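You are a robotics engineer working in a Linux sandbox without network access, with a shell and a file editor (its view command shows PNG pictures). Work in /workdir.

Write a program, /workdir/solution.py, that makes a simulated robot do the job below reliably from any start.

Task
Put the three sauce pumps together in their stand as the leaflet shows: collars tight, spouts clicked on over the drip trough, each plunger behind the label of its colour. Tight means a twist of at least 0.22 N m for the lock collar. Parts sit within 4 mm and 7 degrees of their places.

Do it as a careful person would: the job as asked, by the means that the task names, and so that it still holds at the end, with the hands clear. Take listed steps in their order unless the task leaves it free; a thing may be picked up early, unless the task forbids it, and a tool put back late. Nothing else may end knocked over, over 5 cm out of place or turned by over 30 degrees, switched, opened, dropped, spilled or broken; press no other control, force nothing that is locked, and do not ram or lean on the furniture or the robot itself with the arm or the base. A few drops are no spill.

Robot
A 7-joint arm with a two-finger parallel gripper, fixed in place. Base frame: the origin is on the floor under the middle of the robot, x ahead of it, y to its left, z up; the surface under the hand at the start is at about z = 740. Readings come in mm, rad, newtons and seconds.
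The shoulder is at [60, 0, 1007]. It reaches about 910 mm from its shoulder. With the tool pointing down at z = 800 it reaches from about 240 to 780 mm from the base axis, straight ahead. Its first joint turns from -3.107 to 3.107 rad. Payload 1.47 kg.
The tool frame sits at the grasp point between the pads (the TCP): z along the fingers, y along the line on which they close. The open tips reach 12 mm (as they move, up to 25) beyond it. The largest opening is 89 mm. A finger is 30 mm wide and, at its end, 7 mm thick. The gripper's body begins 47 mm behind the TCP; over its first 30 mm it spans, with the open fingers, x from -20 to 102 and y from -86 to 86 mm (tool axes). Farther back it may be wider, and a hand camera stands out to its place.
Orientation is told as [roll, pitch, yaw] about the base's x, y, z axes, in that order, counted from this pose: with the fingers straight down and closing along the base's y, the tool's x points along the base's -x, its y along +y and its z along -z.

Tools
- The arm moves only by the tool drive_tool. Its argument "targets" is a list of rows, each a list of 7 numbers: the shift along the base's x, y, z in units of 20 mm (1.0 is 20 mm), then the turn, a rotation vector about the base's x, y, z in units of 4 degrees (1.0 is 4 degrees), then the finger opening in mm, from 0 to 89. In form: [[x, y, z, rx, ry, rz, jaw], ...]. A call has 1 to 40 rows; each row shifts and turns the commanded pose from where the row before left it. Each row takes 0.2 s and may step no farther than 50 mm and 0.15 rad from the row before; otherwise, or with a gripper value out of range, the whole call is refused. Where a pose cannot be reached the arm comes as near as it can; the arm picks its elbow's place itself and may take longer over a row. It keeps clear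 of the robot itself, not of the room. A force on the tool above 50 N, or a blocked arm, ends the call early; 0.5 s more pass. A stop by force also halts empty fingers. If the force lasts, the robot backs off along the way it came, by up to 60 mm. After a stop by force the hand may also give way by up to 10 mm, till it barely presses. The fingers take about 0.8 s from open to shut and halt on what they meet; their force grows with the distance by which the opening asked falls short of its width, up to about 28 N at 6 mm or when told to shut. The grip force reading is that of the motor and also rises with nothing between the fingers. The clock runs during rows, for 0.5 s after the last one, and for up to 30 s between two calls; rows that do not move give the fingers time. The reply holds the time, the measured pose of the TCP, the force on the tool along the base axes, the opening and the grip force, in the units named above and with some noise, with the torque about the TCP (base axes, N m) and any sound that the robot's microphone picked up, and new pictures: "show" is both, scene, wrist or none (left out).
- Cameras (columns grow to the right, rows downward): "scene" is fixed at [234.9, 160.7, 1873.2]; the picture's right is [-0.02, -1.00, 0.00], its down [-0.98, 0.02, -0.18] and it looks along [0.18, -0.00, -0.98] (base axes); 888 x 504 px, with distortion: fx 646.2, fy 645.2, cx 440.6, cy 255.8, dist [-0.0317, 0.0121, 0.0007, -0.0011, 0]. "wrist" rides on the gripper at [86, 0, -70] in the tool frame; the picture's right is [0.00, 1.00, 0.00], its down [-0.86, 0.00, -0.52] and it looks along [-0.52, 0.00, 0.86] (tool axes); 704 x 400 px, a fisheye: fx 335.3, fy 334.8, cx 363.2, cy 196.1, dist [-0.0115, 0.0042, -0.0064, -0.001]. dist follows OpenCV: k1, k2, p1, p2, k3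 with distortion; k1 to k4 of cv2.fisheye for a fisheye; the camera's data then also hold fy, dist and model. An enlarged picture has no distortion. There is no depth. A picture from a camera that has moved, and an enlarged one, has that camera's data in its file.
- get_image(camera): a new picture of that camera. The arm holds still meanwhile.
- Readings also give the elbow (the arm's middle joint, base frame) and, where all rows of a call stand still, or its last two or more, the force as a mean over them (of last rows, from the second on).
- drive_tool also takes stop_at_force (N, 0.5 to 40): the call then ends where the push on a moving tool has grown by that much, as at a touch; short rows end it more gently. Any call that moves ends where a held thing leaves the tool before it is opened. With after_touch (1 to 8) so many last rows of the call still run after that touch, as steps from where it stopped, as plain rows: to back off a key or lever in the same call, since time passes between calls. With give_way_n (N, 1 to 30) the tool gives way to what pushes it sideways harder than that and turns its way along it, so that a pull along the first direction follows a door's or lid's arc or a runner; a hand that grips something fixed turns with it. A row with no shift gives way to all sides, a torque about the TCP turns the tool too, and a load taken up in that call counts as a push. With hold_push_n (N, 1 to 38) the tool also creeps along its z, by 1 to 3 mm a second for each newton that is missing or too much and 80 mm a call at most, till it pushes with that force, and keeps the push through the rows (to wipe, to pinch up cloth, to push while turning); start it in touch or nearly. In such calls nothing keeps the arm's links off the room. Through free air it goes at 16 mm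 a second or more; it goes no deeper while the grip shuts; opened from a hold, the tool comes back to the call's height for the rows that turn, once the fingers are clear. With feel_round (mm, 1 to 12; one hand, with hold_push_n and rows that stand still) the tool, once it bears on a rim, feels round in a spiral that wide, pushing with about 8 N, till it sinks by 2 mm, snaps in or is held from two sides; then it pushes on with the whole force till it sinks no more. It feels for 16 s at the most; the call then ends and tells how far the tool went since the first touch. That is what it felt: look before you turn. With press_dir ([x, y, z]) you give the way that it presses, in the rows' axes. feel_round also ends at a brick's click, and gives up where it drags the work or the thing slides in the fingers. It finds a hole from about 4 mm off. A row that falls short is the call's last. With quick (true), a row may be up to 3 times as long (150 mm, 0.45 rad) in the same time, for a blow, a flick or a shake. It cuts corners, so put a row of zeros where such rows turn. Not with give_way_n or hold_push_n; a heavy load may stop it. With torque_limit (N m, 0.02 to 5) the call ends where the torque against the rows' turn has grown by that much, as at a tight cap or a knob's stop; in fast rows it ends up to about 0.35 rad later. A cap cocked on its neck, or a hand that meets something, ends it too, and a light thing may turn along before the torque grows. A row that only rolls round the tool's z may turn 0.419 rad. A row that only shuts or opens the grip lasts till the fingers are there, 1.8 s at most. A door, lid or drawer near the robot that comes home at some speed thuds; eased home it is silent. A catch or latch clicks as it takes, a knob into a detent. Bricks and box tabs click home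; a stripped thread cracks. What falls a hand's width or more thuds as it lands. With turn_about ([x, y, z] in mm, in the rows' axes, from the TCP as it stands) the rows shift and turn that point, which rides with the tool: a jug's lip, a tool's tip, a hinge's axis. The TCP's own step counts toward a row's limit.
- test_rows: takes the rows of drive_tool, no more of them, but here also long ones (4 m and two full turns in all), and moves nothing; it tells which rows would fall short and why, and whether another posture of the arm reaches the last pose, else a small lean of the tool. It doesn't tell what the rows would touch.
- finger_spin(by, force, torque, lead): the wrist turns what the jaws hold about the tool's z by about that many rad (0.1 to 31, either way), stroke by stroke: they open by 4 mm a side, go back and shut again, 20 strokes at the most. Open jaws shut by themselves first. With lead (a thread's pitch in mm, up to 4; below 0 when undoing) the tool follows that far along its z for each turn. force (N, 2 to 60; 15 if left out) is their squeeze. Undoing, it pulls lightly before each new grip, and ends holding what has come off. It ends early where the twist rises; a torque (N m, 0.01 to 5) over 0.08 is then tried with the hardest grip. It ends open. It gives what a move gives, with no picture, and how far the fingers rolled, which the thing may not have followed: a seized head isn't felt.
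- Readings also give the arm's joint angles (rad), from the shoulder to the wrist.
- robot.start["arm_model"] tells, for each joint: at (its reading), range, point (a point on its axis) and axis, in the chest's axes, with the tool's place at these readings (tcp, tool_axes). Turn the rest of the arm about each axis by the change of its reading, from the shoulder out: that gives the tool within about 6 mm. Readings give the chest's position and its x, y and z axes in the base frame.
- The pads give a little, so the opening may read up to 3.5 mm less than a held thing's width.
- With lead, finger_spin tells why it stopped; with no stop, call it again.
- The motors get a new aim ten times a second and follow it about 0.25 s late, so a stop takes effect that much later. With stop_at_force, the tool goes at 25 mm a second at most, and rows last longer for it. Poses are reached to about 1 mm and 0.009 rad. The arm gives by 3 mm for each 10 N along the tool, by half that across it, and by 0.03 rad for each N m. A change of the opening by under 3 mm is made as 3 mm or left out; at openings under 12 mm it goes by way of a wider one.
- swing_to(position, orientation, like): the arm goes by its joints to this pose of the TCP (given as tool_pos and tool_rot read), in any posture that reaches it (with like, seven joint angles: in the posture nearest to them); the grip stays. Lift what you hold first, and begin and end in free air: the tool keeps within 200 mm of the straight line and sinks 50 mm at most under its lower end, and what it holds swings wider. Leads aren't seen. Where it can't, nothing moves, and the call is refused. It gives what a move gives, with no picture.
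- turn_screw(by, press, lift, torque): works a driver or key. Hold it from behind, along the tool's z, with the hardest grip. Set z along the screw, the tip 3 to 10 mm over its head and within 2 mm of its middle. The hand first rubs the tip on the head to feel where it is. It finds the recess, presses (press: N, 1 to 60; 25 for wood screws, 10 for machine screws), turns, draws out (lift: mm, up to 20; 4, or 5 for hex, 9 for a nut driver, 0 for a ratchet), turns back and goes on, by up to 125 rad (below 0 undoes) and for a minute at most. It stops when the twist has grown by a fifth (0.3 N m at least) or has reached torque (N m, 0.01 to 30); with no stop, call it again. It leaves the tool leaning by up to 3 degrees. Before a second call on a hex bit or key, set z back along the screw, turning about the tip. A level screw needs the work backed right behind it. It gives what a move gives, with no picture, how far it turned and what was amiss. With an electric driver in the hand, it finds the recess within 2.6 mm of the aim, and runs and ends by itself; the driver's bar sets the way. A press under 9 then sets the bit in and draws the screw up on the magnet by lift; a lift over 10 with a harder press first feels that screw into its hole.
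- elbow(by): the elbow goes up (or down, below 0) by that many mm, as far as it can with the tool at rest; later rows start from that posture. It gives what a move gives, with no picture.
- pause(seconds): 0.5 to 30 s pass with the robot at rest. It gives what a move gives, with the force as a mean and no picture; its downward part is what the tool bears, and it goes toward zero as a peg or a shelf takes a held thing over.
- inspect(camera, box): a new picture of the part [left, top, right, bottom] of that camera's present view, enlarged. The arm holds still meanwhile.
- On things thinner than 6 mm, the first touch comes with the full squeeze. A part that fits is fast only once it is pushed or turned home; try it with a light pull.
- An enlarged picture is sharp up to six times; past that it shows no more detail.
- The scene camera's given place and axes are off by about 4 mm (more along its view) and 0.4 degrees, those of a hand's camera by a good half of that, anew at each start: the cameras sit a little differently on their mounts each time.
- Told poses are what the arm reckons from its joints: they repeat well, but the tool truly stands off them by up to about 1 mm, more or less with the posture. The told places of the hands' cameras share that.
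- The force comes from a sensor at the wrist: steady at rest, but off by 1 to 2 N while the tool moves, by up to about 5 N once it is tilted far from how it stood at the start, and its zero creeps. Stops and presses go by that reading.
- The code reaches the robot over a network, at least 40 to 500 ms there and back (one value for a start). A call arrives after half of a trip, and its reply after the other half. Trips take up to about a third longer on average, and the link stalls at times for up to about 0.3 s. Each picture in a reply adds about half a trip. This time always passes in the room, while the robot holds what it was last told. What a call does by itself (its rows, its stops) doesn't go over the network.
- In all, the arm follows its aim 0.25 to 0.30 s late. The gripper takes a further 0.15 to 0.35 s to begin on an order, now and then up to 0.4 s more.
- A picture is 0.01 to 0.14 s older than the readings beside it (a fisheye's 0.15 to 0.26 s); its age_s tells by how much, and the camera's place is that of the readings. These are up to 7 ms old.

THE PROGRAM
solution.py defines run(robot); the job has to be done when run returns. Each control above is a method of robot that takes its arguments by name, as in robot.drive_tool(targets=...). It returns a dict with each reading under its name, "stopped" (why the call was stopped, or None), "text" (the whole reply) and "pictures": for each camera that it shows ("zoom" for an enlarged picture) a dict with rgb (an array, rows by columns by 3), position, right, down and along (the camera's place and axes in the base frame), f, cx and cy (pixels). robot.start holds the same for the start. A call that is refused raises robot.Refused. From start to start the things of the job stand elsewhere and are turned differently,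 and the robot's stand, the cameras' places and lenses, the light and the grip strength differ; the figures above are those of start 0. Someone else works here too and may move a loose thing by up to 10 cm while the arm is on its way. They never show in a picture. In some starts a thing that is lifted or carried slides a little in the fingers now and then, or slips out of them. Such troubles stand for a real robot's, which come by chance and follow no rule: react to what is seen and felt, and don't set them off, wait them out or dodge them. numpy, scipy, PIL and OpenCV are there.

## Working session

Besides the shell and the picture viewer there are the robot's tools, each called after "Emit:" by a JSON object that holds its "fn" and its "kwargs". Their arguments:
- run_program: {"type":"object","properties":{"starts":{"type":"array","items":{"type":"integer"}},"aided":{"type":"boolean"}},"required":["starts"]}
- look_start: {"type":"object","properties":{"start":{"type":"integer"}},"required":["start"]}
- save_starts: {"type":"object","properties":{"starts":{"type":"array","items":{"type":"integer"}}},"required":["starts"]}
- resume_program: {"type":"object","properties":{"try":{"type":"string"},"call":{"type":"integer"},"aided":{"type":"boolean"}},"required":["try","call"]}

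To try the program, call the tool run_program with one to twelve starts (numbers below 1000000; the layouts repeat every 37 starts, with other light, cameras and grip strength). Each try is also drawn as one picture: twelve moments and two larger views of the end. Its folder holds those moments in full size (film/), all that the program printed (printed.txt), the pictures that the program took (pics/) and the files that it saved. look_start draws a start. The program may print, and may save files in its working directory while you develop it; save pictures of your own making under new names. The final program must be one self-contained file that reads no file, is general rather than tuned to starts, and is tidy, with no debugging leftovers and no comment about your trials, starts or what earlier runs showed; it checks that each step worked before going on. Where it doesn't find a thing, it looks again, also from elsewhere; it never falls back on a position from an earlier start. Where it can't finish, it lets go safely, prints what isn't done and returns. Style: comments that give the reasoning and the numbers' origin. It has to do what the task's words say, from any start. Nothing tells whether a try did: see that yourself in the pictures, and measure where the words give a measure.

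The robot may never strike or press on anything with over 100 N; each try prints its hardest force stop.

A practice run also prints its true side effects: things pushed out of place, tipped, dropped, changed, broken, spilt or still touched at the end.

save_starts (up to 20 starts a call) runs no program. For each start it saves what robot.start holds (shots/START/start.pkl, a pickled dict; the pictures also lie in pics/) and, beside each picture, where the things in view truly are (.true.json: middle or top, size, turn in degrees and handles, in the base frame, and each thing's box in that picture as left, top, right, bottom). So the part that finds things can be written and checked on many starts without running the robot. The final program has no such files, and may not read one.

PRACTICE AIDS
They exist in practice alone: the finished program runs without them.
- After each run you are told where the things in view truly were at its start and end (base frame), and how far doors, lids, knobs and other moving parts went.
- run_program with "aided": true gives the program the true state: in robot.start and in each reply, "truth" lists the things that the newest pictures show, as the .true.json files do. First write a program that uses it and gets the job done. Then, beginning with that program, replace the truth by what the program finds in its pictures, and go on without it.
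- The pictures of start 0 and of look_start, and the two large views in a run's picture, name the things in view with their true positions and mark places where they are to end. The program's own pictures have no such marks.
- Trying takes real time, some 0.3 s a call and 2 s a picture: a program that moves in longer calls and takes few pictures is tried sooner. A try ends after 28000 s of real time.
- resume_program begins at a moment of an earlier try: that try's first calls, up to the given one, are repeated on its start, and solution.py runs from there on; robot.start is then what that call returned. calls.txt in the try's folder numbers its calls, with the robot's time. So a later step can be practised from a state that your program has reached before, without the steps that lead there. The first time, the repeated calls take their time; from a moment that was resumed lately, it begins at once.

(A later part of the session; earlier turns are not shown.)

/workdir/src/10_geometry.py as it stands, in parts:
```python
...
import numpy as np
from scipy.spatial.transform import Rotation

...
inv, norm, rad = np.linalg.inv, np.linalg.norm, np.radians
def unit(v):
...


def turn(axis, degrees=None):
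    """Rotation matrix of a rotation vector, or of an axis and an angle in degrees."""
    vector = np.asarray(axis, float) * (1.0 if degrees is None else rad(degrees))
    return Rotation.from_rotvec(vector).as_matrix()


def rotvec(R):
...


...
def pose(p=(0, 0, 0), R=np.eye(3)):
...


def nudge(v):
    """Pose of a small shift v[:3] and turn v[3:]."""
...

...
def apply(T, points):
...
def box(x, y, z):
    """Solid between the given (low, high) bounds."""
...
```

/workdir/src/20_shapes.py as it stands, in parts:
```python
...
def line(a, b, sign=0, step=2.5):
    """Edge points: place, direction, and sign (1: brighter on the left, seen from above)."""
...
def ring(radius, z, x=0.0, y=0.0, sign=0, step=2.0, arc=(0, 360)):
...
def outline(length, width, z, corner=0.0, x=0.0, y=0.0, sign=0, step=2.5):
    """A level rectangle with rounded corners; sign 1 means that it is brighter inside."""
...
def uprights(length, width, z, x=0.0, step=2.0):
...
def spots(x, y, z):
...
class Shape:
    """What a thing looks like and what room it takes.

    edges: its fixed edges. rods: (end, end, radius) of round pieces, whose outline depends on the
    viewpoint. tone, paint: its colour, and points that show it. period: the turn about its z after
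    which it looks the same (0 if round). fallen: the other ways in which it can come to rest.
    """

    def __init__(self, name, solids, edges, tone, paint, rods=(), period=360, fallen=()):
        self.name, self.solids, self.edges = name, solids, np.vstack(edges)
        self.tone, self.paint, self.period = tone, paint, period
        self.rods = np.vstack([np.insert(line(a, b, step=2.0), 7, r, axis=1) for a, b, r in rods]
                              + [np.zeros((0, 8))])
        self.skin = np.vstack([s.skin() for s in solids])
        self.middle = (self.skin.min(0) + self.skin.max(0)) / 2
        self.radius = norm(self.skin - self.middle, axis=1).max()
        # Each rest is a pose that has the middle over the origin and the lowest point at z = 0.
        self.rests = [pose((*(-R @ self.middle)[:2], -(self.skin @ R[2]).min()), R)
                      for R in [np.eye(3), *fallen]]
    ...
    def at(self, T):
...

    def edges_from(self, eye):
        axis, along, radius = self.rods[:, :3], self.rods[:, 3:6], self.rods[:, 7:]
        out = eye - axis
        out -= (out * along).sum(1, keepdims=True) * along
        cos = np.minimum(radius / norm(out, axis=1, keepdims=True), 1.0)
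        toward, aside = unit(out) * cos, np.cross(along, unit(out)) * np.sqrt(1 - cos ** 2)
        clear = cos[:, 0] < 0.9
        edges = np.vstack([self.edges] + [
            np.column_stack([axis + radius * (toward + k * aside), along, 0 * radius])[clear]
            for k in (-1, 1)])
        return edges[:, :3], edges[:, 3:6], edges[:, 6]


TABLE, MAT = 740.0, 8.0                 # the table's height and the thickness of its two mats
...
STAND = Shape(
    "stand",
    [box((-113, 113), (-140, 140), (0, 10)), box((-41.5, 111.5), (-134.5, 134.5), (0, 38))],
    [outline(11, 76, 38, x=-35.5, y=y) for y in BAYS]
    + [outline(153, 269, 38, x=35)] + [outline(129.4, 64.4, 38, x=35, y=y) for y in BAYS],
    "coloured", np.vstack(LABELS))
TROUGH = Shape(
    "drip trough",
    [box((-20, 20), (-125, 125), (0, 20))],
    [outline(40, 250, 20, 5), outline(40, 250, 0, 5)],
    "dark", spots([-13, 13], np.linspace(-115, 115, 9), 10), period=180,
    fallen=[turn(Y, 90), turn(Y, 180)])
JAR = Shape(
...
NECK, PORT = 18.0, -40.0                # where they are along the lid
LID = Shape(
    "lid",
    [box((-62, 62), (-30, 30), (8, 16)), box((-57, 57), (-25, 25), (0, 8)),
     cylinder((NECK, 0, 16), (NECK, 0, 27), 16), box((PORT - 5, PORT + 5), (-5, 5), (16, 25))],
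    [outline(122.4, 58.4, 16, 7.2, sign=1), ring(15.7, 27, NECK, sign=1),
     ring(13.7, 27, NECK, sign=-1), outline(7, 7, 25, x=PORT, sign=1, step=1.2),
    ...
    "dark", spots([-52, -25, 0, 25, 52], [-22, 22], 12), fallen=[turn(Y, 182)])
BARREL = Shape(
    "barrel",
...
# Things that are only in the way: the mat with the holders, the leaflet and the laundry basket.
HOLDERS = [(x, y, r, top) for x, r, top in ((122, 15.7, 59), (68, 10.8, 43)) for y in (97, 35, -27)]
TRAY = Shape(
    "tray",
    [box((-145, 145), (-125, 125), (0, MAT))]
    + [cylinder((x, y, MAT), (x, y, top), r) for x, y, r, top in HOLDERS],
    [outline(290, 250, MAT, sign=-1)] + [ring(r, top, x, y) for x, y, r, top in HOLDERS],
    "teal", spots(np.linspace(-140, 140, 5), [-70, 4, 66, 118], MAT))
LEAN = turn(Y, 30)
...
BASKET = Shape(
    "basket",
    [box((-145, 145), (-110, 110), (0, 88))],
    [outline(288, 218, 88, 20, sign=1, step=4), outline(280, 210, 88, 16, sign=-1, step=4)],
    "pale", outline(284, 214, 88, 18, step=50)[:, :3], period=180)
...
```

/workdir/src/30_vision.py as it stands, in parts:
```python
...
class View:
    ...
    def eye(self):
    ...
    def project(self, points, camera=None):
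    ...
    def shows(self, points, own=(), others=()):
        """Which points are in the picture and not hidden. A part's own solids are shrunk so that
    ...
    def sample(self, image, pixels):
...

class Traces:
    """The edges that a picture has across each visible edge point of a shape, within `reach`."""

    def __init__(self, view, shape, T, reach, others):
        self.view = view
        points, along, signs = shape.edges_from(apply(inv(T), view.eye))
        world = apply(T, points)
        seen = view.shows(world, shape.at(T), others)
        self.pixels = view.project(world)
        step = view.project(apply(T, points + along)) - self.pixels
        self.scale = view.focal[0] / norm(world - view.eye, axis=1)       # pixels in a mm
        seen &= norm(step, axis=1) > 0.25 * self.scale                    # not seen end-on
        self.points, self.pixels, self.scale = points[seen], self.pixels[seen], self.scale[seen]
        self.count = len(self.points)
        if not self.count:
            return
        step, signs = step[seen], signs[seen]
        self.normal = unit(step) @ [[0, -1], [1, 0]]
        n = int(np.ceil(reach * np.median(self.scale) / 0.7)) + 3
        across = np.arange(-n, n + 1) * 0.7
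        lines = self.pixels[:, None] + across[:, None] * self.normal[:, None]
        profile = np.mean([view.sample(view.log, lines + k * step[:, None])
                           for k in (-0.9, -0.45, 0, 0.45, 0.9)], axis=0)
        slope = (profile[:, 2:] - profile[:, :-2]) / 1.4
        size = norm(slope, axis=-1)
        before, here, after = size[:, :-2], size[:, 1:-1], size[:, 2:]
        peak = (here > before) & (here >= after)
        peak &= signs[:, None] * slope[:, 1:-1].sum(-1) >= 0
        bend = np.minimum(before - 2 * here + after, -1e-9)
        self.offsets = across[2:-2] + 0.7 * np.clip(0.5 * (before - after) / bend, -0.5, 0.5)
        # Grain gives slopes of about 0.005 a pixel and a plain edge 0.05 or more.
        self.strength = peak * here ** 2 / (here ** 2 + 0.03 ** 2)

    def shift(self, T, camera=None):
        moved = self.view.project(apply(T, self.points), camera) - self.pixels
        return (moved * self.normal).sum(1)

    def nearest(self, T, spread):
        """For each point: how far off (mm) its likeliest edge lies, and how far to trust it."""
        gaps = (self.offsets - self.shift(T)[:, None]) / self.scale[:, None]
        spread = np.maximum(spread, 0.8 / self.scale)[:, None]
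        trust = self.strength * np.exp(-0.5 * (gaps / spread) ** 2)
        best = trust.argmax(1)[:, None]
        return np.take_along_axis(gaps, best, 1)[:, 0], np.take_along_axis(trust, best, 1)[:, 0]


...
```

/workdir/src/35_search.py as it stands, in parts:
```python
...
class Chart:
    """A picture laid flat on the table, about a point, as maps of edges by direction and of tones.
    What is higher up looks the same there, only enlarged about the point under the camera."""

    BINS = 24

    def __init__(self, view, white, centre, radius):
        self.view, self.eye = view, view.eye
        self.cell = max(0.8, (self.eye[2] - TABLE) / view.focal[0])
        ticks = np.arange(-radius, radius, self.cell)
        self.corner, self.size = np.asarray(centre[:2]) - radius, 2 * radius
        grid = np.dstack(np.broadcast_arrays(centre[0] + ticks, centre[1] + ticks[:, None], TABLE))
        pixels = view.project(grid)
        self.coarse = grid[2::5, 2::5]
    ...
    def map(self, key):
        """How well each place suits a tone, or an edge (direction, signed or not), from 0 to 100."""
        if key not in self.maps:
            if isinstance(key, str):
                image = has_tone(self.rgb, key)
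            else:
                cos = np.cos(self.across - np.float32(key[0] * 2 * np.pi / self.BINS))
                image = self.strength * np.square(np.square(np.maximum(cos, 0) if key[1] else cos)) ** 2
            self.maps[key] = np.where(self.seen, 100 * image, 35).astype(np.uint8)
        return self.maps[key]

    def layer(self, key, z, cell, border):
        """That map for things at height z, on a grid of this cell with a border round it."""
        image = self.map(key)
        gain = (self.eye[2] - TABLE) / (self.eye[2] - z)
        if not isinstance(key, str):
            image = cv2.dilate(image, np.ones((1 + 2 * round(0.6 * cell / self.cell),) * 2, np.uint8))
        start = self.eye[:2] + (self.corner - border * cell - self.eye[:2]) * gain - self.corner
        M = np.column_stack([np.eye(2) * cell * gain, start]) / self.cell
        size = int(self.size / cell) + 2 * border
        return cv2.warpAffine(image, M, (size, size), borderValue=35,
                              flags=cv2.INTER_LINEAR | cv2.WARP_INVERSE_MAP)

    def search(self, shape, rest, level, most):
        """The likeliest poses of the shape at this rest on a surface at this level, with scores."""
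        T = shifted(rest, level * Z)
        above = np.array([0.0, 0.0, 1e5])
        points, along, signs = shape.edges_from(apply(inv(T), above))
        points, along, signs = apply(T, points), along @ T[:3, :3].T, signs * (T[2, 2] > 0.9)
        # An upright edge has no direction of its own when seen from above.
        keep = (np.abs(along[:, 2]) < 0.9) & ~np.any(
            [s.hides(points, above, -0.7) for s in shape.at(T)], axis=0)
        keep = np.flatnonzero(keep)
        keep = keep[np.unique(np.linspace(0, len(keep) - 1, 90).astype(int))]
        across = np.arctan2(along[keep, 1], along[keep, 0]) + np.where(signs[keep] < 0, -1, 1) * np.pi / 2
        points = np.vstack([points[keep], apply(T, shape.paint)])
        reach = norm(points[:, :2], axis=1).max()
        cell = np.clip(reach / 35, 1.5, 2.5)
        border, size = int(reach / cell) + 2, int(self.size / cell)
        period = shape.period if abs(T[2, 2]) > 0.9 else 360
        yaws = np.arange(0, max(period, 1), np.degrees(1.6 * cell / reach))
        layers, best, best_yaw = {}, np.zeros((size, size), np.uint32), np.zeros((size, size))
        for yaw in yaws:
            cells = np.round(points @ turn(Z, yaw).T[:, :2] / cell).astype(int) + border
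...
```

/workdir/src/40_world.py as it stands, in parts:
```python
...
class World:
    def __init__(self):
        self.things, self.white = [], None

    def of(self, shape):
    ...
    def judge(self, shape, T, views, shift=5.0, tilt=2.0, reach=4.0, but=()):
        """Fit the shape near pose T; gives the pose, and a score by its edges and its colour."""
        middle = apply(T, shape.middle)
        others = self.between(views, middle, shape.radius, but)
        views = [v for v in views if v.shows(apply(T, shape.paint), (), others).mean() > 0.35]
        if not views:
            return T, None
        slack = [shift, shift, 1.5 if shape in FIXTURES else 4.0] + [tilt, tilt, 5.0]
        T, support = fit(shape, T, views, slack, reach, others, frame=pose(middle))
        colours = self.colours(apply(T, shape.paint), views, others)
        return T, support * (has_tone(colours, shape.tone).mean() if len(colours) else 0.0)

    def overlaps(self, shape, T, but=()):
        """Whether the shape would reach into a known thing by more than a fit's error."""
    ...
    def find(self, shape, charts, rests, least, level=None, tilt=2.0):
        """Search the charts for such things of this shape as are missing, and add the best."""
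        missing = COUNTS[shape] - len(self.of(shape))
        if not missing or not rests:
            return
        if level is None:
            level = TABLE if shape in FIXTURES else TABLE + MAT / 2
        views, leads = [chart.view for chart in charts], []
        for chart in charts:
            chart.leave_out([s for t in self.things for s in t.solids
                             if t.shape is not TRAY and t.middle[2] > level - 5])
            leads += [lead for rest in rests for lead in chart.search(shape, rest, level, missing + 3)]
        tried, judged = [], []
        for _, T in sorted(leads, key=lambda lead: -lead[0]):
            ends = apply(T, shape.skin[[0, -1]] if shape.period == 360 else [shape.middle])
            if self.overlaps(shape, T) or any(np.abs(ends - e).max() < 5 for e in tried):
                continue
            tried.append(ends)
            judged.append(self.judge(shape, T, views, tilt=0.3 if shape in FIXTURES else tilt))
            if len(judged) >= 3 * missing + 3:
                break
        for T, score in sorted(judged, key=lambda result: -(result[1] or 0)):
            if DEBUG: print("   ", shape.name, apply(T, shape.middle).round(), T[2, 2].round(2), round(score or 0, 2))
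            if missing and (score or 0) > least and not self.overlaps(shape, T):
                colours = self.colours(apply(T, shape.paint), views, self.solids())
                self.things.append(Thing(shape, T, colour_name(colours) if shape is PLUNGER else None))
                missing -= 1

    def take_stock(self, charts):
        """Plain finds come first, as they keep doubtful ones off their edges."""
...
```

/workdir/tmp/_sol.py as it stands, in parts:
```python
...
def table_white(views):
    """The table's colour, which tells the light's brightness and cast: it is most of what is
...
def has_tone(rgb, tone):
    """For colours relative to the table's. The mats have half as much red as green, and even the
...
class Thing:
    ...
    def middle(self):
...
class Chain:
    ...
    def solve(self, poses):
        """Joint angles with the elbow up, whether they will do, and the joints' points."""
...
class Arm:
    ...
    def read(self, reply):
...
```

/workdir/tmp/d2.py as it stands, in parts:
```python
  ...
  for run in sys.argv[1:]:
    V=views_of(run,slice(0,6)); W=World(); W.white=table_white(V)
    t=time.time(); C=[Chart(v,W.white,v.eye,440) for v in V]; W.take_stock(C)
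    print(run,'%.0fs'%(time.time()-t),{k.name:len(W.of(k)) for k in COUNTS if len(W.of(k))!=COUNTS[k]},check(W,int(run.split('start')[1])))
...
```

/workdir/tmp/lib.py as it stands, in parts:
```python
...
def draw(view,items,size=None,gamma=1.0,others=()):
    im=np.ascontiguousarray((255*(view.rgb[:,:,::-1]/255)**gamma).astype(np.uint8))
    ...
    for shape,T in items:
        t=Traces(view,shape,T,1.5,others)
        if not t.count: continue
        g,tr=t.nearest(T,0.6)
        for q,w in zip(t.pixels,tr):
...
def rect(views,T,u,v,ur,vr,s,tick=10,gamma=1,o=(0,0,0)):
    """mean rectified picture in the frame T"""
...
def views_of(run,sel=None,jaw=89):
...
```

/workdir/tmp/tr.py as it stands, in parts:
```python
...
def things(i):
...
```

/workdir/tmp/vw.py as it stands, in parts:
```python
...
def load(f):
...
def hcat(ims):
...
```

```bash
cd /workdir && python3 - <<'EOF'
s=open('src/30_vision.py').read()
i=s.index('class Traces:')
s=s[:i]+'''class Traces:
    """The edges that a picture has across each visible edge point of a shape, within `reach`."""

    def __init__(self, view, camera, shape, T, reach, others):
        self.view = view
        points, along, signs = shape.edges_from(apply(inv(T), view.eye))
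        world = apply(T, points)
        seen = view.shows(world, shape.at(T), others)
        self.pixels = view.project(world, camera)
        step = view.project(apply(T, points + along), camera) - self.pixels
        self.scale = view.focal[0] / norm(world - view.eye, axis=1)       # pixels in a mm
        seen &= norm(step, axis=1) > 0.25 * self.scale                    # not seen end-on
        self.points, self.pixels, self.scale = points[seen], self.pixels[seen], self.scale[seen]
        self.count = len(self.points)
        if not self.count:
            return
        step, signs = step[seen], signs[seen] * (apply(inv(T), view.eye)[2] > self.points[:, 2])
        self.normal = unit(step) @ [[0, -1], [1, 0]]
        n = int(np.ceil(reach * np.median(self.scale) / 0.7)) + 3
        across = np.arange(-n, n + 1) * 0.7
        lines = self.pixels[:, None] + across[:, None] * self.normal[:, None]
        profile = np.mean([view.sample(view.log, lines + k * step[:, None])
                           for k in (-0.9, -0.3, 0.3, 0.9)], axis=0)
        slope = (profile[:, 2:] - profile[:, :-2]) / 1.4
        size = norm(slope, axis=-1)
        before, here, after = size[:, :-2], size[:, 1:-1], size[:, 2:]
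        peak = (here > before) & (here >= after)
        peak &= signs[:, None] * slope[:, 1:-1].sum(-1) >= 0
        bend = np.minimum(before - 2 * here + after, -1e-9)
        offsets = across[2:-2] + 0.7 * np.clip(0.5 * (before - after) / bend, -0.5, 0.5)
        # Grain gives slopes of about 0.005 a pixel and a plain edge 0.05 or more.
        strength = peak * here ** 2 / (here ** 2 + 0.025 ** 2)
        best = np.argsort(-strength, axis=1)[:, :8]
        self.offsets = np.take_along_axis(offsets, best, 1) / self.scale[:, None]
        self.strength = np.take_along_axis(strength, best, 1)

    def shift(self, T, camera):
        """How far (mm) each point would move across its edge."""
        moved = self.view.project(apply(T, self.points), camera) - self.pixels
        return (moved * self.normal).sum(1) / self.scale

    def nearest(self, shift, spread):
        """For each point so moved: how far off its likeliest edge lies, and how far to trust it."""
        gaps = self.offsets - shift[:, None]
        spread = np.maximum(spread, 0.8 / self.scale)[:, None]
        trust = self.strength * np.exp(-0.5 * (gaps / spread) ** 2)
        best = np.arange(self.count), trust.argmax(1)
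        return gaps[best], trust[best]


def fit(shape, T, views, slack, reach=3.0, others=(), frame=None, sway=0.0, mount=None):
    """Move pose T till the shape's edges lie on those of the pictures; gives (pose, support).

    slack: how far T may be off (3 shifts in mm, 3 turns in degrees) along the axes of `frame`,
    by default the base's axes at the shape's middle. sway: how far (degrees) each picture may be
    off on its own, as the arm's errors differ with its posture. mount: the slack of the camera on
    its mount; the views' cameras are then corrected too. Support is the share of the visible edge
    that the pictures bear out.
    """
    frame = pose(apply(T, shape.middle)) if frame is None else frame
    local = inv(frame) @ T
    slack = np.vstack([slack, np.zeros(6) if mount is None else mount]
                      + [(0, 0, 0, sway, sway, 0)] * len(views)) * [1, 1, 1, *rad([1] * 3)]
    free = slack > 0
    steps = np.eye(slack.size)[free.ravel()].reshape(-1, *slack.shape)
    prior, v = np.diag(slack[free] ** -2.0), np.zeros(slack.shape)

    def placed(v):
        return frame @ nudge(v[0]) @ local

    def camera(v, k):
        return views[k].camera @ nudge(v[1] + v[2 + k])

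    for spreads in ([reach, reach * 0.7, reach * 0.5], [min(reach * 0.4, 1.2), 0.8, 0.6],
                    [0.5, 0.4, 0.3]):
        traces = []
        for k, view in enumerate(views):
            t = Traces(view, camera(v, k), shape, placed(v), 2.2 * spreads[0], others)
            if t.count:
                traces.append((t, np.column_stack([
                    t.shift(placed(v + d * 1e-4), camera(v + d * 1e-4, k)) / 1e-4
                    if d[[0, 1, 2 + k]].any() else np.zeros(t.count) for d in steps])))
        if sum(t.count for t, _ in traces) < 12:
            return T, 0.0
        change = np.zeros(len(steps))
        for spread in np.repeat(spreads, 3):
            H, g = prior, -prior @ (v[free] + change)
            for t, J in traces:
                gaps, trust = t.nearest(J @ change, spread)
                # Neighbouring points err alike, so a picture counts as 40 measurements of 0.3 mm.
                w = trust * 40.0 / max(t.count, 60) / max(0.3, spread, 0.6 / t.scale.mean()) ** 2
                H, g = H + (J.T * w) @ J, g + (J.T * w) @ gaps
            change += np.linalg.solve(H, g)
        v[free] += change
    if mount is not None:
        for view in views:
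            view.camera = view.camera @ nudge(v[1])
    return placed(v), float(np.concatenate([t.nearest(J @ change, 0.6)[1] for t, J in traces]).mean())

'''
open('src/30_vision.py','w').write(s)
s=open('src/10_geometry.py').read()
s=s.replace('''    return Rotation.from_rotvec(vector).as_matrix()
''','''    return cv2.Rodrigues(vector)[0]
''')
open('src/10_geometry.py','w').write(s)
s=open('src/20_shapes.py').read()
s=s.replace("cos = np.minimum(radius / norm(out, axis=1, keepdims=True), 1.0)","cos = radius / np.maximum(norm(out, axis=1, keepdims=True), radius)")
open('src/20_shapes.py','w').write(s)
s=open('tmp/lib.py').read()
s=s.replace("t=Traces(view,shape,T,1.5,others)","t=Traces(view,view.camera,shape,T,1.5,others)").replace("g,tr=t.nearest(T,0.6)","g,tr=t.nearest(np.zeros(t.count),0.6)")
open('tmp/lib.py','w').write(s)
EOF
cat > tmp/c1.py <<'EOF'
from lib import *
from tr import things
import time
for st in (1,3,4,16,19,22):
    run=f'012_start{st}'
    V=views_of(run,slice(6,9)); t=[t for t in things(st) if t['name']=='sauce stand'][0]
    T=pose((*t['centre'][:2],740),turn(Z,t['yaw']+90))
    T0=T; t0=time.time()
    for k in range(2):
        T,sup=fit(STAND,T,V,[4,4,1.0,.2,.2,2],3,mount=[2,2,2,.3,.3,.3])
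    fx=inv(V[0].told)@V[0].camera
    print(st,'sup %.2f'%sup,'dT',(T[:3,3]-T0[:3,3]).round(1),'fix',fx[:3,3].round(1),np.degrees(rotvec(fx[:3,:3])).round(2),'%.1fs'%(time.time()-t0))
    np.save(f'tmp/fix_{run}.npy',fx)
    if st==19:
        S_=views_of(run,slice(0,6))
        for v in S_: v.camera=v.told@fx
        Tt=pose((537,141,740),turn(Z,45))
        cv2.imwrite('tmp/m1.png',hcat([rect([S_[2]],Tt,(0,-1,0),X,(-150,150),(-165,165),3,10,1,(0,0,8)),rect([S_[3]],Tt,(0,-1,0),X,(-150,150),(-165,165),3,10,1,(0,0,8))]))
EOF
python3 tmp/c1.py
```

```text
1 sup 0.80 dT [0.1 1.2 0.1] fix [-2.3 -1.  -0.1] [-0.    0.24  0.22] 0.1s
3 sup 0.76 dT [0.8 2.  0.3] fix [-0.4 -1.   0.4] [-0.16 -0.03  0.06] 0.1s
4 sup 0.72 dT [ 1.7 -1.8  1.3] fix [1.1 1.4 5.9] [0.2  0.15 0.09] 0.1s
16 sup 0.79 dT [-0.  -0.8  0.1] fix [-2.  -1.9 -0.9] [-0.24  0.1   0.14] 0.1s
19 sup 0.77 dT [-0.9  1.2 -0.4] fix [ 1.8 -0.9 -2.6] [-0.01 -0.21 -0.2 ] 0.1s
22 sup 0.76 dT [-0.5  2.4  0.8] fix [-0.5 -1.6  2.6] [-0.04  0.03 -0.01] 0.1s
```

View /workdir/tmp/m1.png

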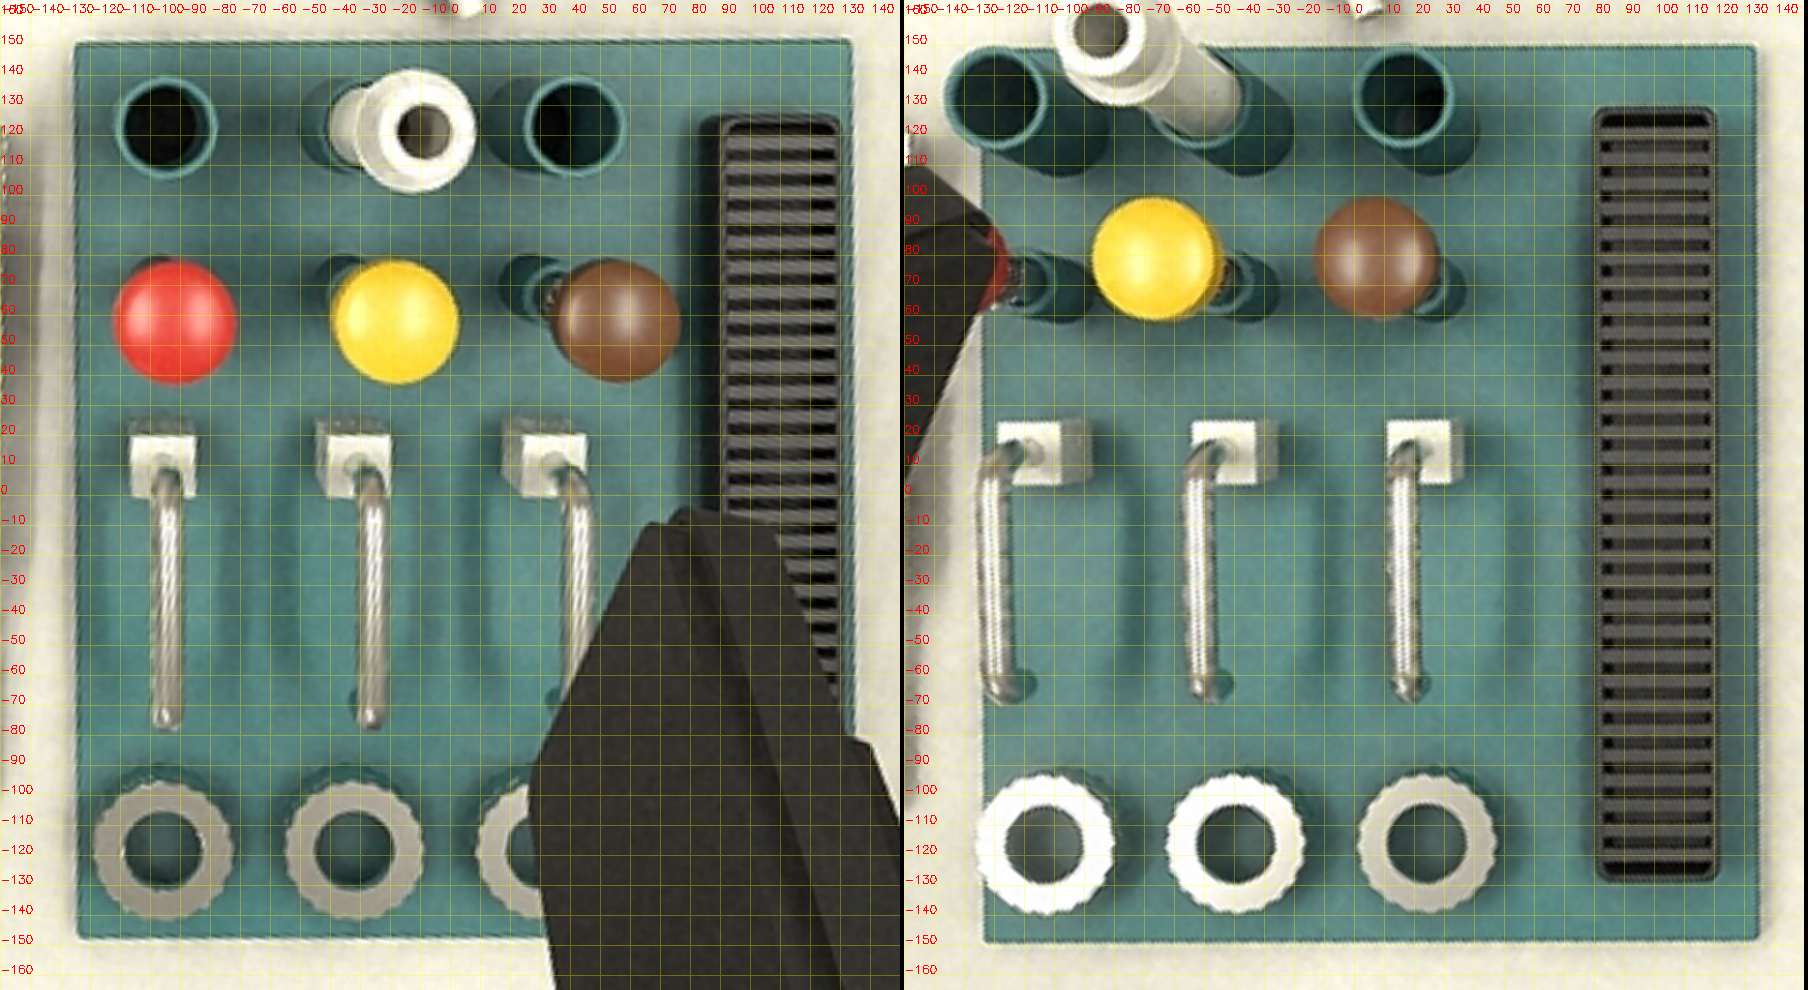

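```bash
cd /workdir && python3 - <<'EOF'
s=open('src/20_shapes.py').read()
s=s.replace("HOLDERS = [(x, y, r, top) for x, r, top in ((122, 15.7, 59), (68, 10.8, 43)) for y in (97, 35, -27)]","HOLDERS = [(x, y, r, top) for x, r, top in ((122, 15.5, 59), (68, 10.5, 43)) for y in (101, 39, -23)]")
s=s.replace("[box((-145, 145), (-125, 125), (0, MAT))]","[box((-150, 150), (-129, 129), (0, MAT))]").replace("outline(290, 250, MAT, sign=-1)","outline(299, 258, MAT, sign=-1)").replace("[-70, 4, 66, 118], MAT","[-66, 8, 70, 122], MAT")
open('src/20_shapes.py','w').write(s)
s=open('src/10_geometry.py').read()
s=s.replace("from scipy.spatial.transform","from scipy.spatial import ConvexHull\nfrom scipy.spatial.transform")
open('src/10_geometry.py','w').write(s)
s=open('src/40_world.py').read()
s=s.replace('''    def __init__(self):
        self.things, self.white = [], None
''','''    def __init__(self, views):
        """From pictures of the whole bench: the table is the largest patch of white and teal."""
        self.things, self.white = [], table_white(views)
        ticks = np.arange(-1100, 1100, 10.0)
        grid, votes = spots(ticks, ticks, TABLE), np.zeros(len(ticks) ** 2)
        for view in views:
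            seen = view.shows(grid)
            rgb = view.sample(view.rgb, view.project(grid[seen])) / self.white
            votes[seen] += np.where(has_tone(rgb, "teal") | (rgb.min(1) > 0.7), 1, -0.9)
        patches = (votes > 0).reshape(len(ticks), -1).astype(np.uint8)
        labels = cv2.connectedComponents(cv2.morphologyEx(patches, cv2.MORPH_OPEN, None))[1].ravel()
        self.table = ConvexHull(grid[labels == np.bincount(labels)[1:].argmax() + 1, :2]).equations

    def inside(self, points):
        """How far the points are inside the table's outline."""
        return -(points[..., :2] @ self.table[:, :2].T + self.table[:, 2]).max(-1)
''')
s=s.replace("T, support = fit(shape, T, views, slack, reach, others, frame=pose(middle))","T, support = fit(shape, T, views, slack, reach, others, sway=0.2 * (len(views) > 1))")
s=s.replace('''            if self.overlaps(shape, T) or any(''','''            if self.inside(apply(T, shape.middle)) < (-60 if shape is BASKET else 0):
                continue
            if self.overlaps(shape, T) or any(''')
open('src/40_world.py','w').write(s)
s=open('tmp/d2.py').read()
s=s.replace("W=World(); W.white=table_white(V)","fx=np.load(f'tmp/fix_{run}.npy')\n    for v in V: v.camera=v.told@fx\n    W=World(V)")
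s=s.replace("for v in V]; W.take_stock(C)","for v in V if W.inside(v.eye)>-120]; W.take_stock(C)")
open('tmp/d2.py','w').write(s)
s=open('tmp/c1.py').read()
s=s.replace("mount=[2,2,2,.3,.3,.3]","mount=[2.5,2.5,5,.3,.3,.3]").replace("for k in range(2)","for k in range(1)").replace("if st==19","if 0")
open('tmp/c1.py','w').write(s)
EOF
python3 tmp/c1.py; python3 tmp/d2.py 012_start1 012_start3 012_start4 012_start16 012_start19 012_start22
```

```text
1 sup 0.80 dT [0.1 1.3 0.1] fix [-1.8 -0.9 -0. ] [0.01 0.18 0.15] 0.1s
3 sup 0.76 dT [0.8 2.1 0.1] fix [-0.4 -0.9  0.5] [-0.12 -0.02  0.03] 0.0s
4 sup 0.71 dT [ 1.8 -1.8  0.3] fix [1.1 0.7 6.6] [0.17 0.14 0.08] 0.1s
16 sup 0.79 dT [-0.1 -0.8  0.1] fix [-1.8 -1.7 -0.9] [-0.2   0.07  0.09] 0.1s
19 sup 0.76 dT [-0.8  1.4 -0. ] fix [ 0.4 -0.9 -3. ] [-0.02 -0.02 -0.04] 0.1s
22 sup 0.76 dT [-0.5  2.5  0.2] fix [-0.4 -1.7  2.9] [-0.01  0.01  0.  ] 0.1s
012_start1 38s {} ['jar [  3.   6. -11.] 0', 'lid [-1.  1. -7.] -0', 'lid [-1.  0. -7.] 0', 'lid [-1. -0. -6.] -0']
012_start3 42s {} ['jar [-1.  4. -2.] 0', 'lid [-2.  3. -7.] 1', 'lid [ -3.   4. -10.] 1', 'lid [-0.  2. -5.] 0', 'drip trough [-19. -20.  -4.] 0', 'collar [-0.  2. -5.] 0']
012_start4 23s {} ['lid [  0.  -0. -10.] -0', 'lid [ 0.  1. -6.] -0', 'yellow plunger [ 1. -1.  7.] 0', 'lid [ -0.  -1. -11.] -0', 'drip trough [-24. -25.  -3.] 0']
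012_start16 42s {} ['jar [-1.  2. -4.] 0', 'lid [-2. -1. -7.] -0', 'lid [-3.  1. -9.] -0', 'lid [-2. -0. -6.] -0', 'barrel [-4. -3. -1.] 0', 'drip trough [20. 19. -8.] 0', 'collar [-3. -1. -5.] 0']
012_start19 35s {} ['lid [ 0.  1. -7.] -0', 'lid [ -2.   2. -11.] -0', 'lid [-1.  1. -6.] -0', 'barrel [-4. -3.  2.] 0', 'drip trough [21. 20. -8.] 0']
012_start22 31s {} ['jar [ 2.  5. -6.] 0', 'lid [-2.  2. -7.] 0', 'lid [ -4.   2. -10.] 0', 'lid [-1.  1. -6.] 0', 'drip trough [19. 21.  0.] 0']
```

```bash
cd /workdir && cat > tmp/a.py <<'EOF'
from lib import *
V=views_of('011_start46',[28,47]); 
T=pose((355,285,748)); T,s=fit(LID,T,V[:1],[4,4,2,.5,.5,2]); print(T[:3,3],s)
a=rect(V[:1],T,(0,-1,0),X,(-36,36),(-68,68),6.5,10,.6,(0,0,16))
T=pose((476,65,850.5)); T,s=fit(LID,T,V[1:],[4,4,2,.5,.5,2]); print(T[:3,3],s)
b=rect(V[1:],T,(0,-1,0),X,(-36,36),(-68,68),6.5,10,.6,(0,0,16))
V=views_of('009_start9',[103]); T=pose((430,-432,748),turn(Z,90)); T,s=fit(TROUGH,T,V,[4,4,1,.5,.5,2]); print(T[:3,3],s)
c=rect(V,T,X,Y,(-26,26),(-3,133),6.5,10,.6,(0,0,20))
us=np.arange(-128,128,.1); P=apply(T,np.stack([0*us,us,0*us+20],1)); g=np.mean([V[0].sample(V[0].log,V[0].project(P+k*T[:3,0])).mean(-1) for k in range(-10,11,2)],0)
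d=np.gradient(cv2.GaussianBlur(g[None],(0,0),3)[0]); from scipy.signal import find_peaks
up=us[find_peaks(d,height=.008)[0]]; dn=us[find_peaks(-d,height=.008)[0]]; print(up.round(1),dn.round(1))
V=views_of('012_start3',slice(0,6)); T=pose((61,538,748),turn(Z,43))
d=rect([V[0]],T,(0,-1,0),X,(-36,36),(-68,68),6.5,10,.6,(0,0,16))
cv2.imwrite('tmp/m1.png',hcat([a,b,c,d]))
EOF
python3 tmp/a.py
```

```text
[356.66 283.14 745.54] 0.682923523507001
[476.08  62.31 849.36] 0.6176066555447579
[ 429.17 -433.86  746.37] 0.879815280149332
[-124.  -118.3 -112.8 -110.1 -104.7 -102.   -96.7  -93.9  -88.6  -85.8  -80.6  -77.7  -72.5  -69.7  -64.4  -61.6  -56.3  -53.5  -45.4  -37.3  -29.2  -21.1  -13.1   -5.     3.1   11.2   19.4   27.5
   35.6   43.6   51.7   59.8   67.9   76.    84.    92.1  100.2  108.3  116.3  124.9  127.3] [-125.  -122.7 -114.  -105.9  -97.9  -89.8  -81.7  -73.7  -65.6  -57.5  -49.5  -41.4  -33.3  -25.2  -17.    -8.9   -0.8    7.3   15.4   23.5   31.6   39.7   47.8   55.8   58.5   64.    66.7   72.
   74.8   80.1   82.8   88.2   90.9   96.3   98.9  104.3  107.   112.4  115.   120.6  126.3]
```

View /workdir/tmp/m1.png

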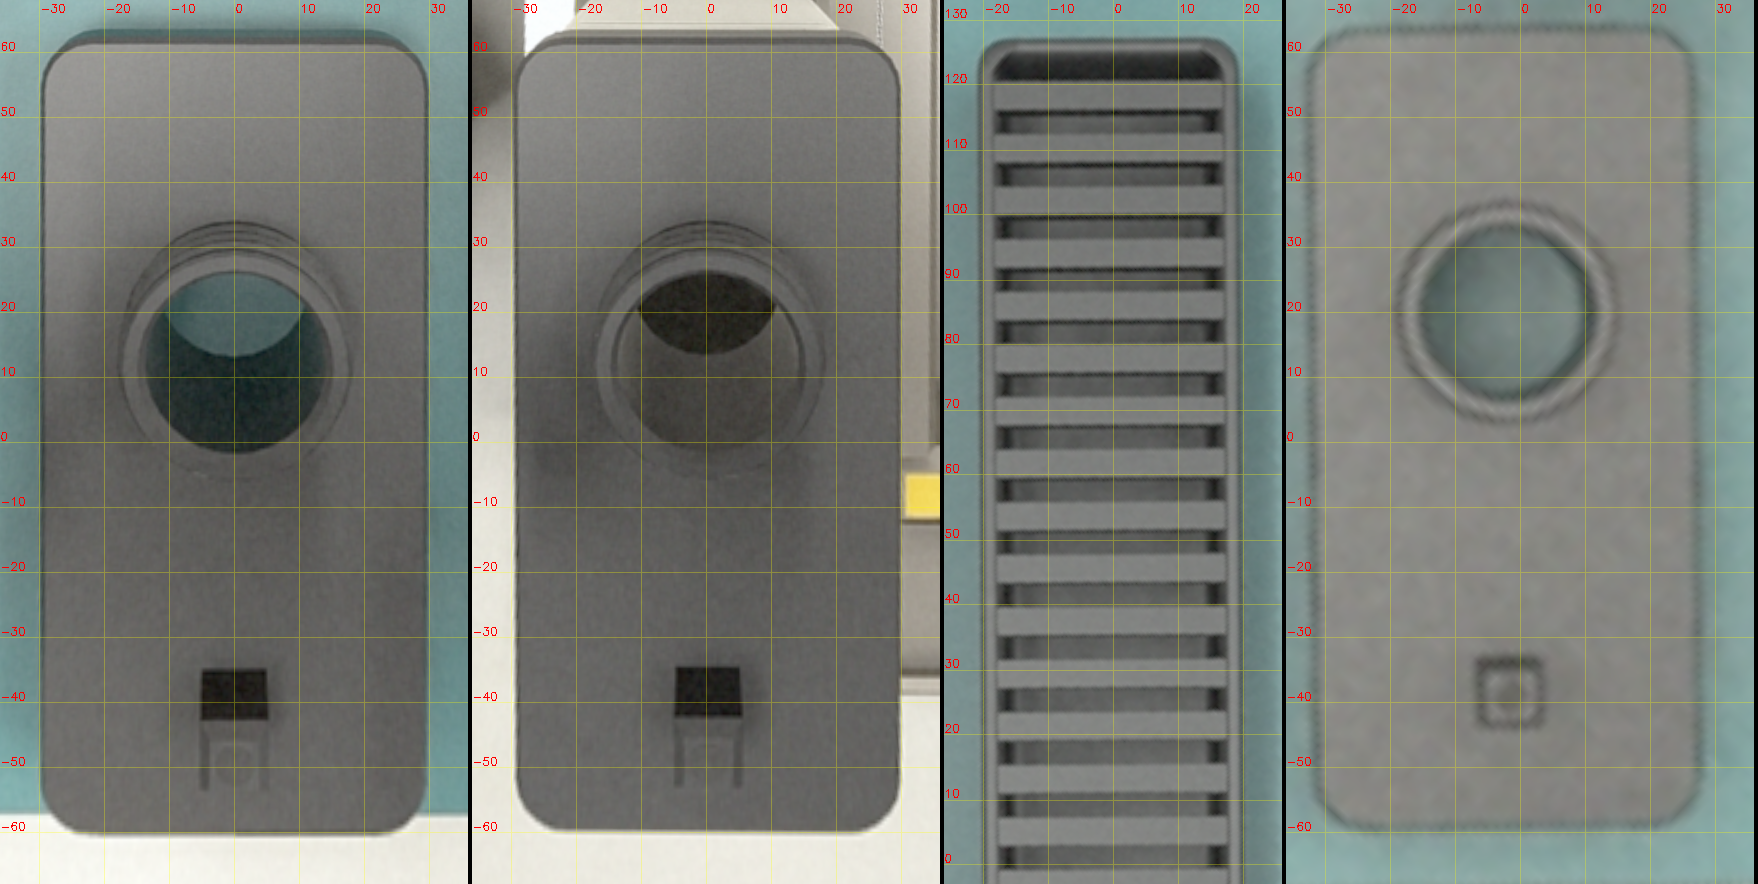

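```bash
cd /workdir && python3 - <<'EOF'
s=open('src/20_shapes.py').read()
s=s.replace('''    edges: its fixed edges. rods: (end, end, radius) of round pieces, whose outline depends on the
    viewpoint. tone, paint: its colour, and points that show it. period: the turn about its z after
    which it looks the same (0 if round). fallen: the other ways in which it can come to rest.
    """

    def __init__(self, name, solids, edges, tone, paint, rods=(), period=360, fallen=()):
        self.name, self.solids, self.edges = name, solids, np.vstack(edges)
''','''    edges: its fixed edges. fine: those that show only from near. skyline: those that show only
    against the background. rods: (end, end, radius) of round pieces, whose outline depends on the
    viewpoint. tone, paint: its colour, and points that show it. period: the turn about its z after
    which it looks the same (0 if round). fallen: the other ways in which it can come to rest.
    """

    def __init__(self, name, solids, edges, tone, paint, fine=(), skyline=(), rods=(), period=360,
                 fallen=()):
        self.name, self.solids = name, solids
        self.edges, self.fine, self.skyline = (np.vstack([np.zeros((0, 7)), *e])
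                                               for e in (edges, fine, skyline))
''')
s=s.replace("def edges_from(self, eye):","def edges_from(self, eye, near=False):")
s=s.replace('''        edges = np.vstack([self.edges] + [
''','''        beyond = np.cross(self.skyline[:, 3:6], eye - self.skyline[:, :3])[:, 2] > 0
        edges = np.vstack([self.edges, self.fine[:None if near else 0], self.skyline[beyond]] + [
''')
s=s.replace('''    [outline(40, 250, 20, 5), outline(40, 250, 0, 5)],
    "dark", spots([-13, 13], np.linspace(-115, 115, 9), 10), period=180,
''','''    [outline(40, 250, 0, 5, sign=-1)],
    "dark", spots([-13, 13], [-120, -112, -60, 0, 60, 112, 120], 15), period=180,
    skyline=[outline(40, 250, 19.7, 5, sign=-1)],
    fine=[outline(39.4, 249.4, 20, 5, sign=1)]
    + [line((-12, y + 2.1 * k, 20), (12, y + 2.1 * k, 20), -k, step=8)          # the slats
       for y in 8.08 * (np.arange(30) - 14.5) for k in (-1, 1)],
''')
i=s.index("    [outline(122.4, 58.4, 16, 7.2, sign=1)"); j=s.index("BARREL = Shape")
s=s[:i]+'''    [ring(15.7, 27, NECK, sign=1), ring(13.4, 27, NECK, sign=-1), outline(124, 60, 8.7, 8, sign=-1),
     outline(10, 10, 16, x=PORT, sign=-1, step=1.5), ring(13, 0, NECK)],
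    "dark", spots([-55, -25, 0, 25, 55], [-24, 24], 12),
    skyline=[outline(124, 60, 15.3, 8, sign=-1)],
    fine=[outline(122.6, 58.6, 16, 7.3, sign=1), outline(10, 10, 24, x=PORT, step=1.5),
          uprights(10, 10, (16.5, 23.5), PORT, 1.5)],
    fallen=[turn(Y, 182)])
'''+s[j:]
s=s.replace("[box((-62, 62), (-30, 30), (8, 16)), box((-57, 57), (-25, 25), (0, 8)),","[box((-62, 62), (-30, 30), (8, 16)), box((-57, 57), (-25, 25), (0, 8)),")
open('src/20_shapes.py','w').write(s)
s=open('src/30_vision.py').read()
s=s.replace('''        points, along, signs = shape.edges_from(apply(inv(T), view.eye))
''','''        eye = apply(inv(T), view.eye)
        points, along, signs = shape.edges_from(eye, view.focal[0] / norm(eye - shape.middle) > 1.6)
''').replace("signs[seen] * (apply(inv(T), view.eye)[2] > self.points[:, 2])","signs[seen] * (eye[2] > self.points[:, 2])")
open('src/30_vision.py','w').write(s)
s=open('src/35_search.py').read()
i=s.index("        keep = np.flatnonzero(keep)"); j=s.index("        points = np.vstack([points[keep]")
s=s[:i]+'''        across = np.arctan2(along[:, 1], along[:, 0]) + np.where(signs < 0, -1, 1) * np.pi / 2
        # Take up to 80 points, and more of the rare directions: short ends tell as much as long sides.
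        kind = np.round(across * 8 / np.pi).astype(int) % 8
        share = np.cumsum(keep / np.sqrt(np.bincount(kind, keep)[kind] + 1))
        keep = np.unique(np.searchsorted(share, np.linspace(0.005, 0.995, 80) * share[-1]))
        across = across[keep]
'''+s[j:]
s=s.replace("np.where(self.seen, 100 * image, 35)","np.where(self.seen, 100 * image, self.UNSEEN)").replace("borderValue=35","borderValue=self.UNSEEN").replace("    BINS = 24\n","    BINS, UNSEEN = 24, 48\n")
open('src/35_search.py','w').write(s)
EOF
python3 tmp/d2.py 012_start1 012_start3 012_start4 012_start16 012_start19 012_start22; python3 -m cProfile -s tottime tmp/d2.py 012_start16 012_start4| head -22 | cut -c1-130
```

```text
012_start1 29s {} ['jar [ 2.  6. -6.] 0', 'drip trough [ 0. -1. -5.] 0', 'collar [-2. -1. -6.] 0']
012_start3 39s {} ['jar [-1.  4. -2.] 0', 'lid [1. 3. 6.] 0', 'lid [1. 3. 6.] 0', 'drip trough [-1.  3. -8.] 0', 'collar [ 0.  2. -5.] 0']
012_start4 23s {} ['lid [ 1. -1.  6.] -0', 'lid [ 1. -0.  6.] -0', 'yellow plunger [ 1. -1.  7.] 0', 'drip trough [  3.  -3. -11.] 0']
012_start16 44s {} ['jar [-1.  2. -4.] 0', 'lid [-1. -1.  5.] -0', 'drip trough [-3. -1. -5.] 0', 'collar [-3. -1. -5.] 0']
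012_start19 36s {} ['lid [1. 2. 5.] -0', 'barrel [-3. -6.  3.] 0', 'lid [1. 2. 4.] -0', 'barrel [-4. -3.  2.] 0', 'drip trough [ -0.  -0. -10.] 0']
012_start22 30s {} ['jar [ 2.  5. -6.] 0', 'lid [-1.  3.  5.] 0', 'lid [0. 2. 4.] -0', 'drip trough [ -1.   3. -10.] 0']
012_start16 45s {} ['jar [-1.  2. -4.] 0', 'lid [-1. -1.  5.] -0', 'drip trough [-3. -1. -5.] 0', 'collar [-3. -1. -5.] 0']
012_start4 25s {} ['lid [ 1. -1.  6.] -0', 'lid [ 1. -0.  6.] -0', 'yellow plunger [ 1. -1.  7.] 0', 'drip trough [  3.  -3. -11.]
         5365483 function calls (5350791 primitive calls) in 71.936 seconds

   Ordered by: internal time

   ncalls  tottime  percall  cumtime  percall filename:lineno(function)
      129   39.230    0.304   54.262    0.421 _sol.py:590(search)
   207845    7.753    0.000    7.753    0.000 {method 'reduce' of 'numpy.ufunc' objects}
     9171    5.260    0.001    5.260    0.001 {warpAffine}
     9171    4.378    0.000    5.006    0.001 _sol.py:567(map)
    51369    2.851    0.000   10.562    0.000 _sol.py:99(hides)
     8932    1.333    0.000    1.333    0.000 {dilate}
    73434    1.116    0.000    1.116    0.000 {method 'astype' of 'numpy.ndarray' objects}
   110643    0.846    0.000    0.846    0.000 _sol.py:77(local)
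    57556    0.724    0.000    0.724    0.000 {built-in method numpy.zeros}
     1582    0.609    0.000    4.050    0.003 _sol.py:412(__init__)
    18295    0.558    0.000    0.558    0.000 _sol.py:379(project)
    42073    0.522    0.000    0.522    0.000 {Rodrigues}
     6791    0.452    0.000    0.452    0.000 {remap}
      204    0.434    0.002    5.518    0.027 _sol.py:460(fit)
      325    0.387    0.001    0.402    0.001 _sol.py:522(has_tone)
```

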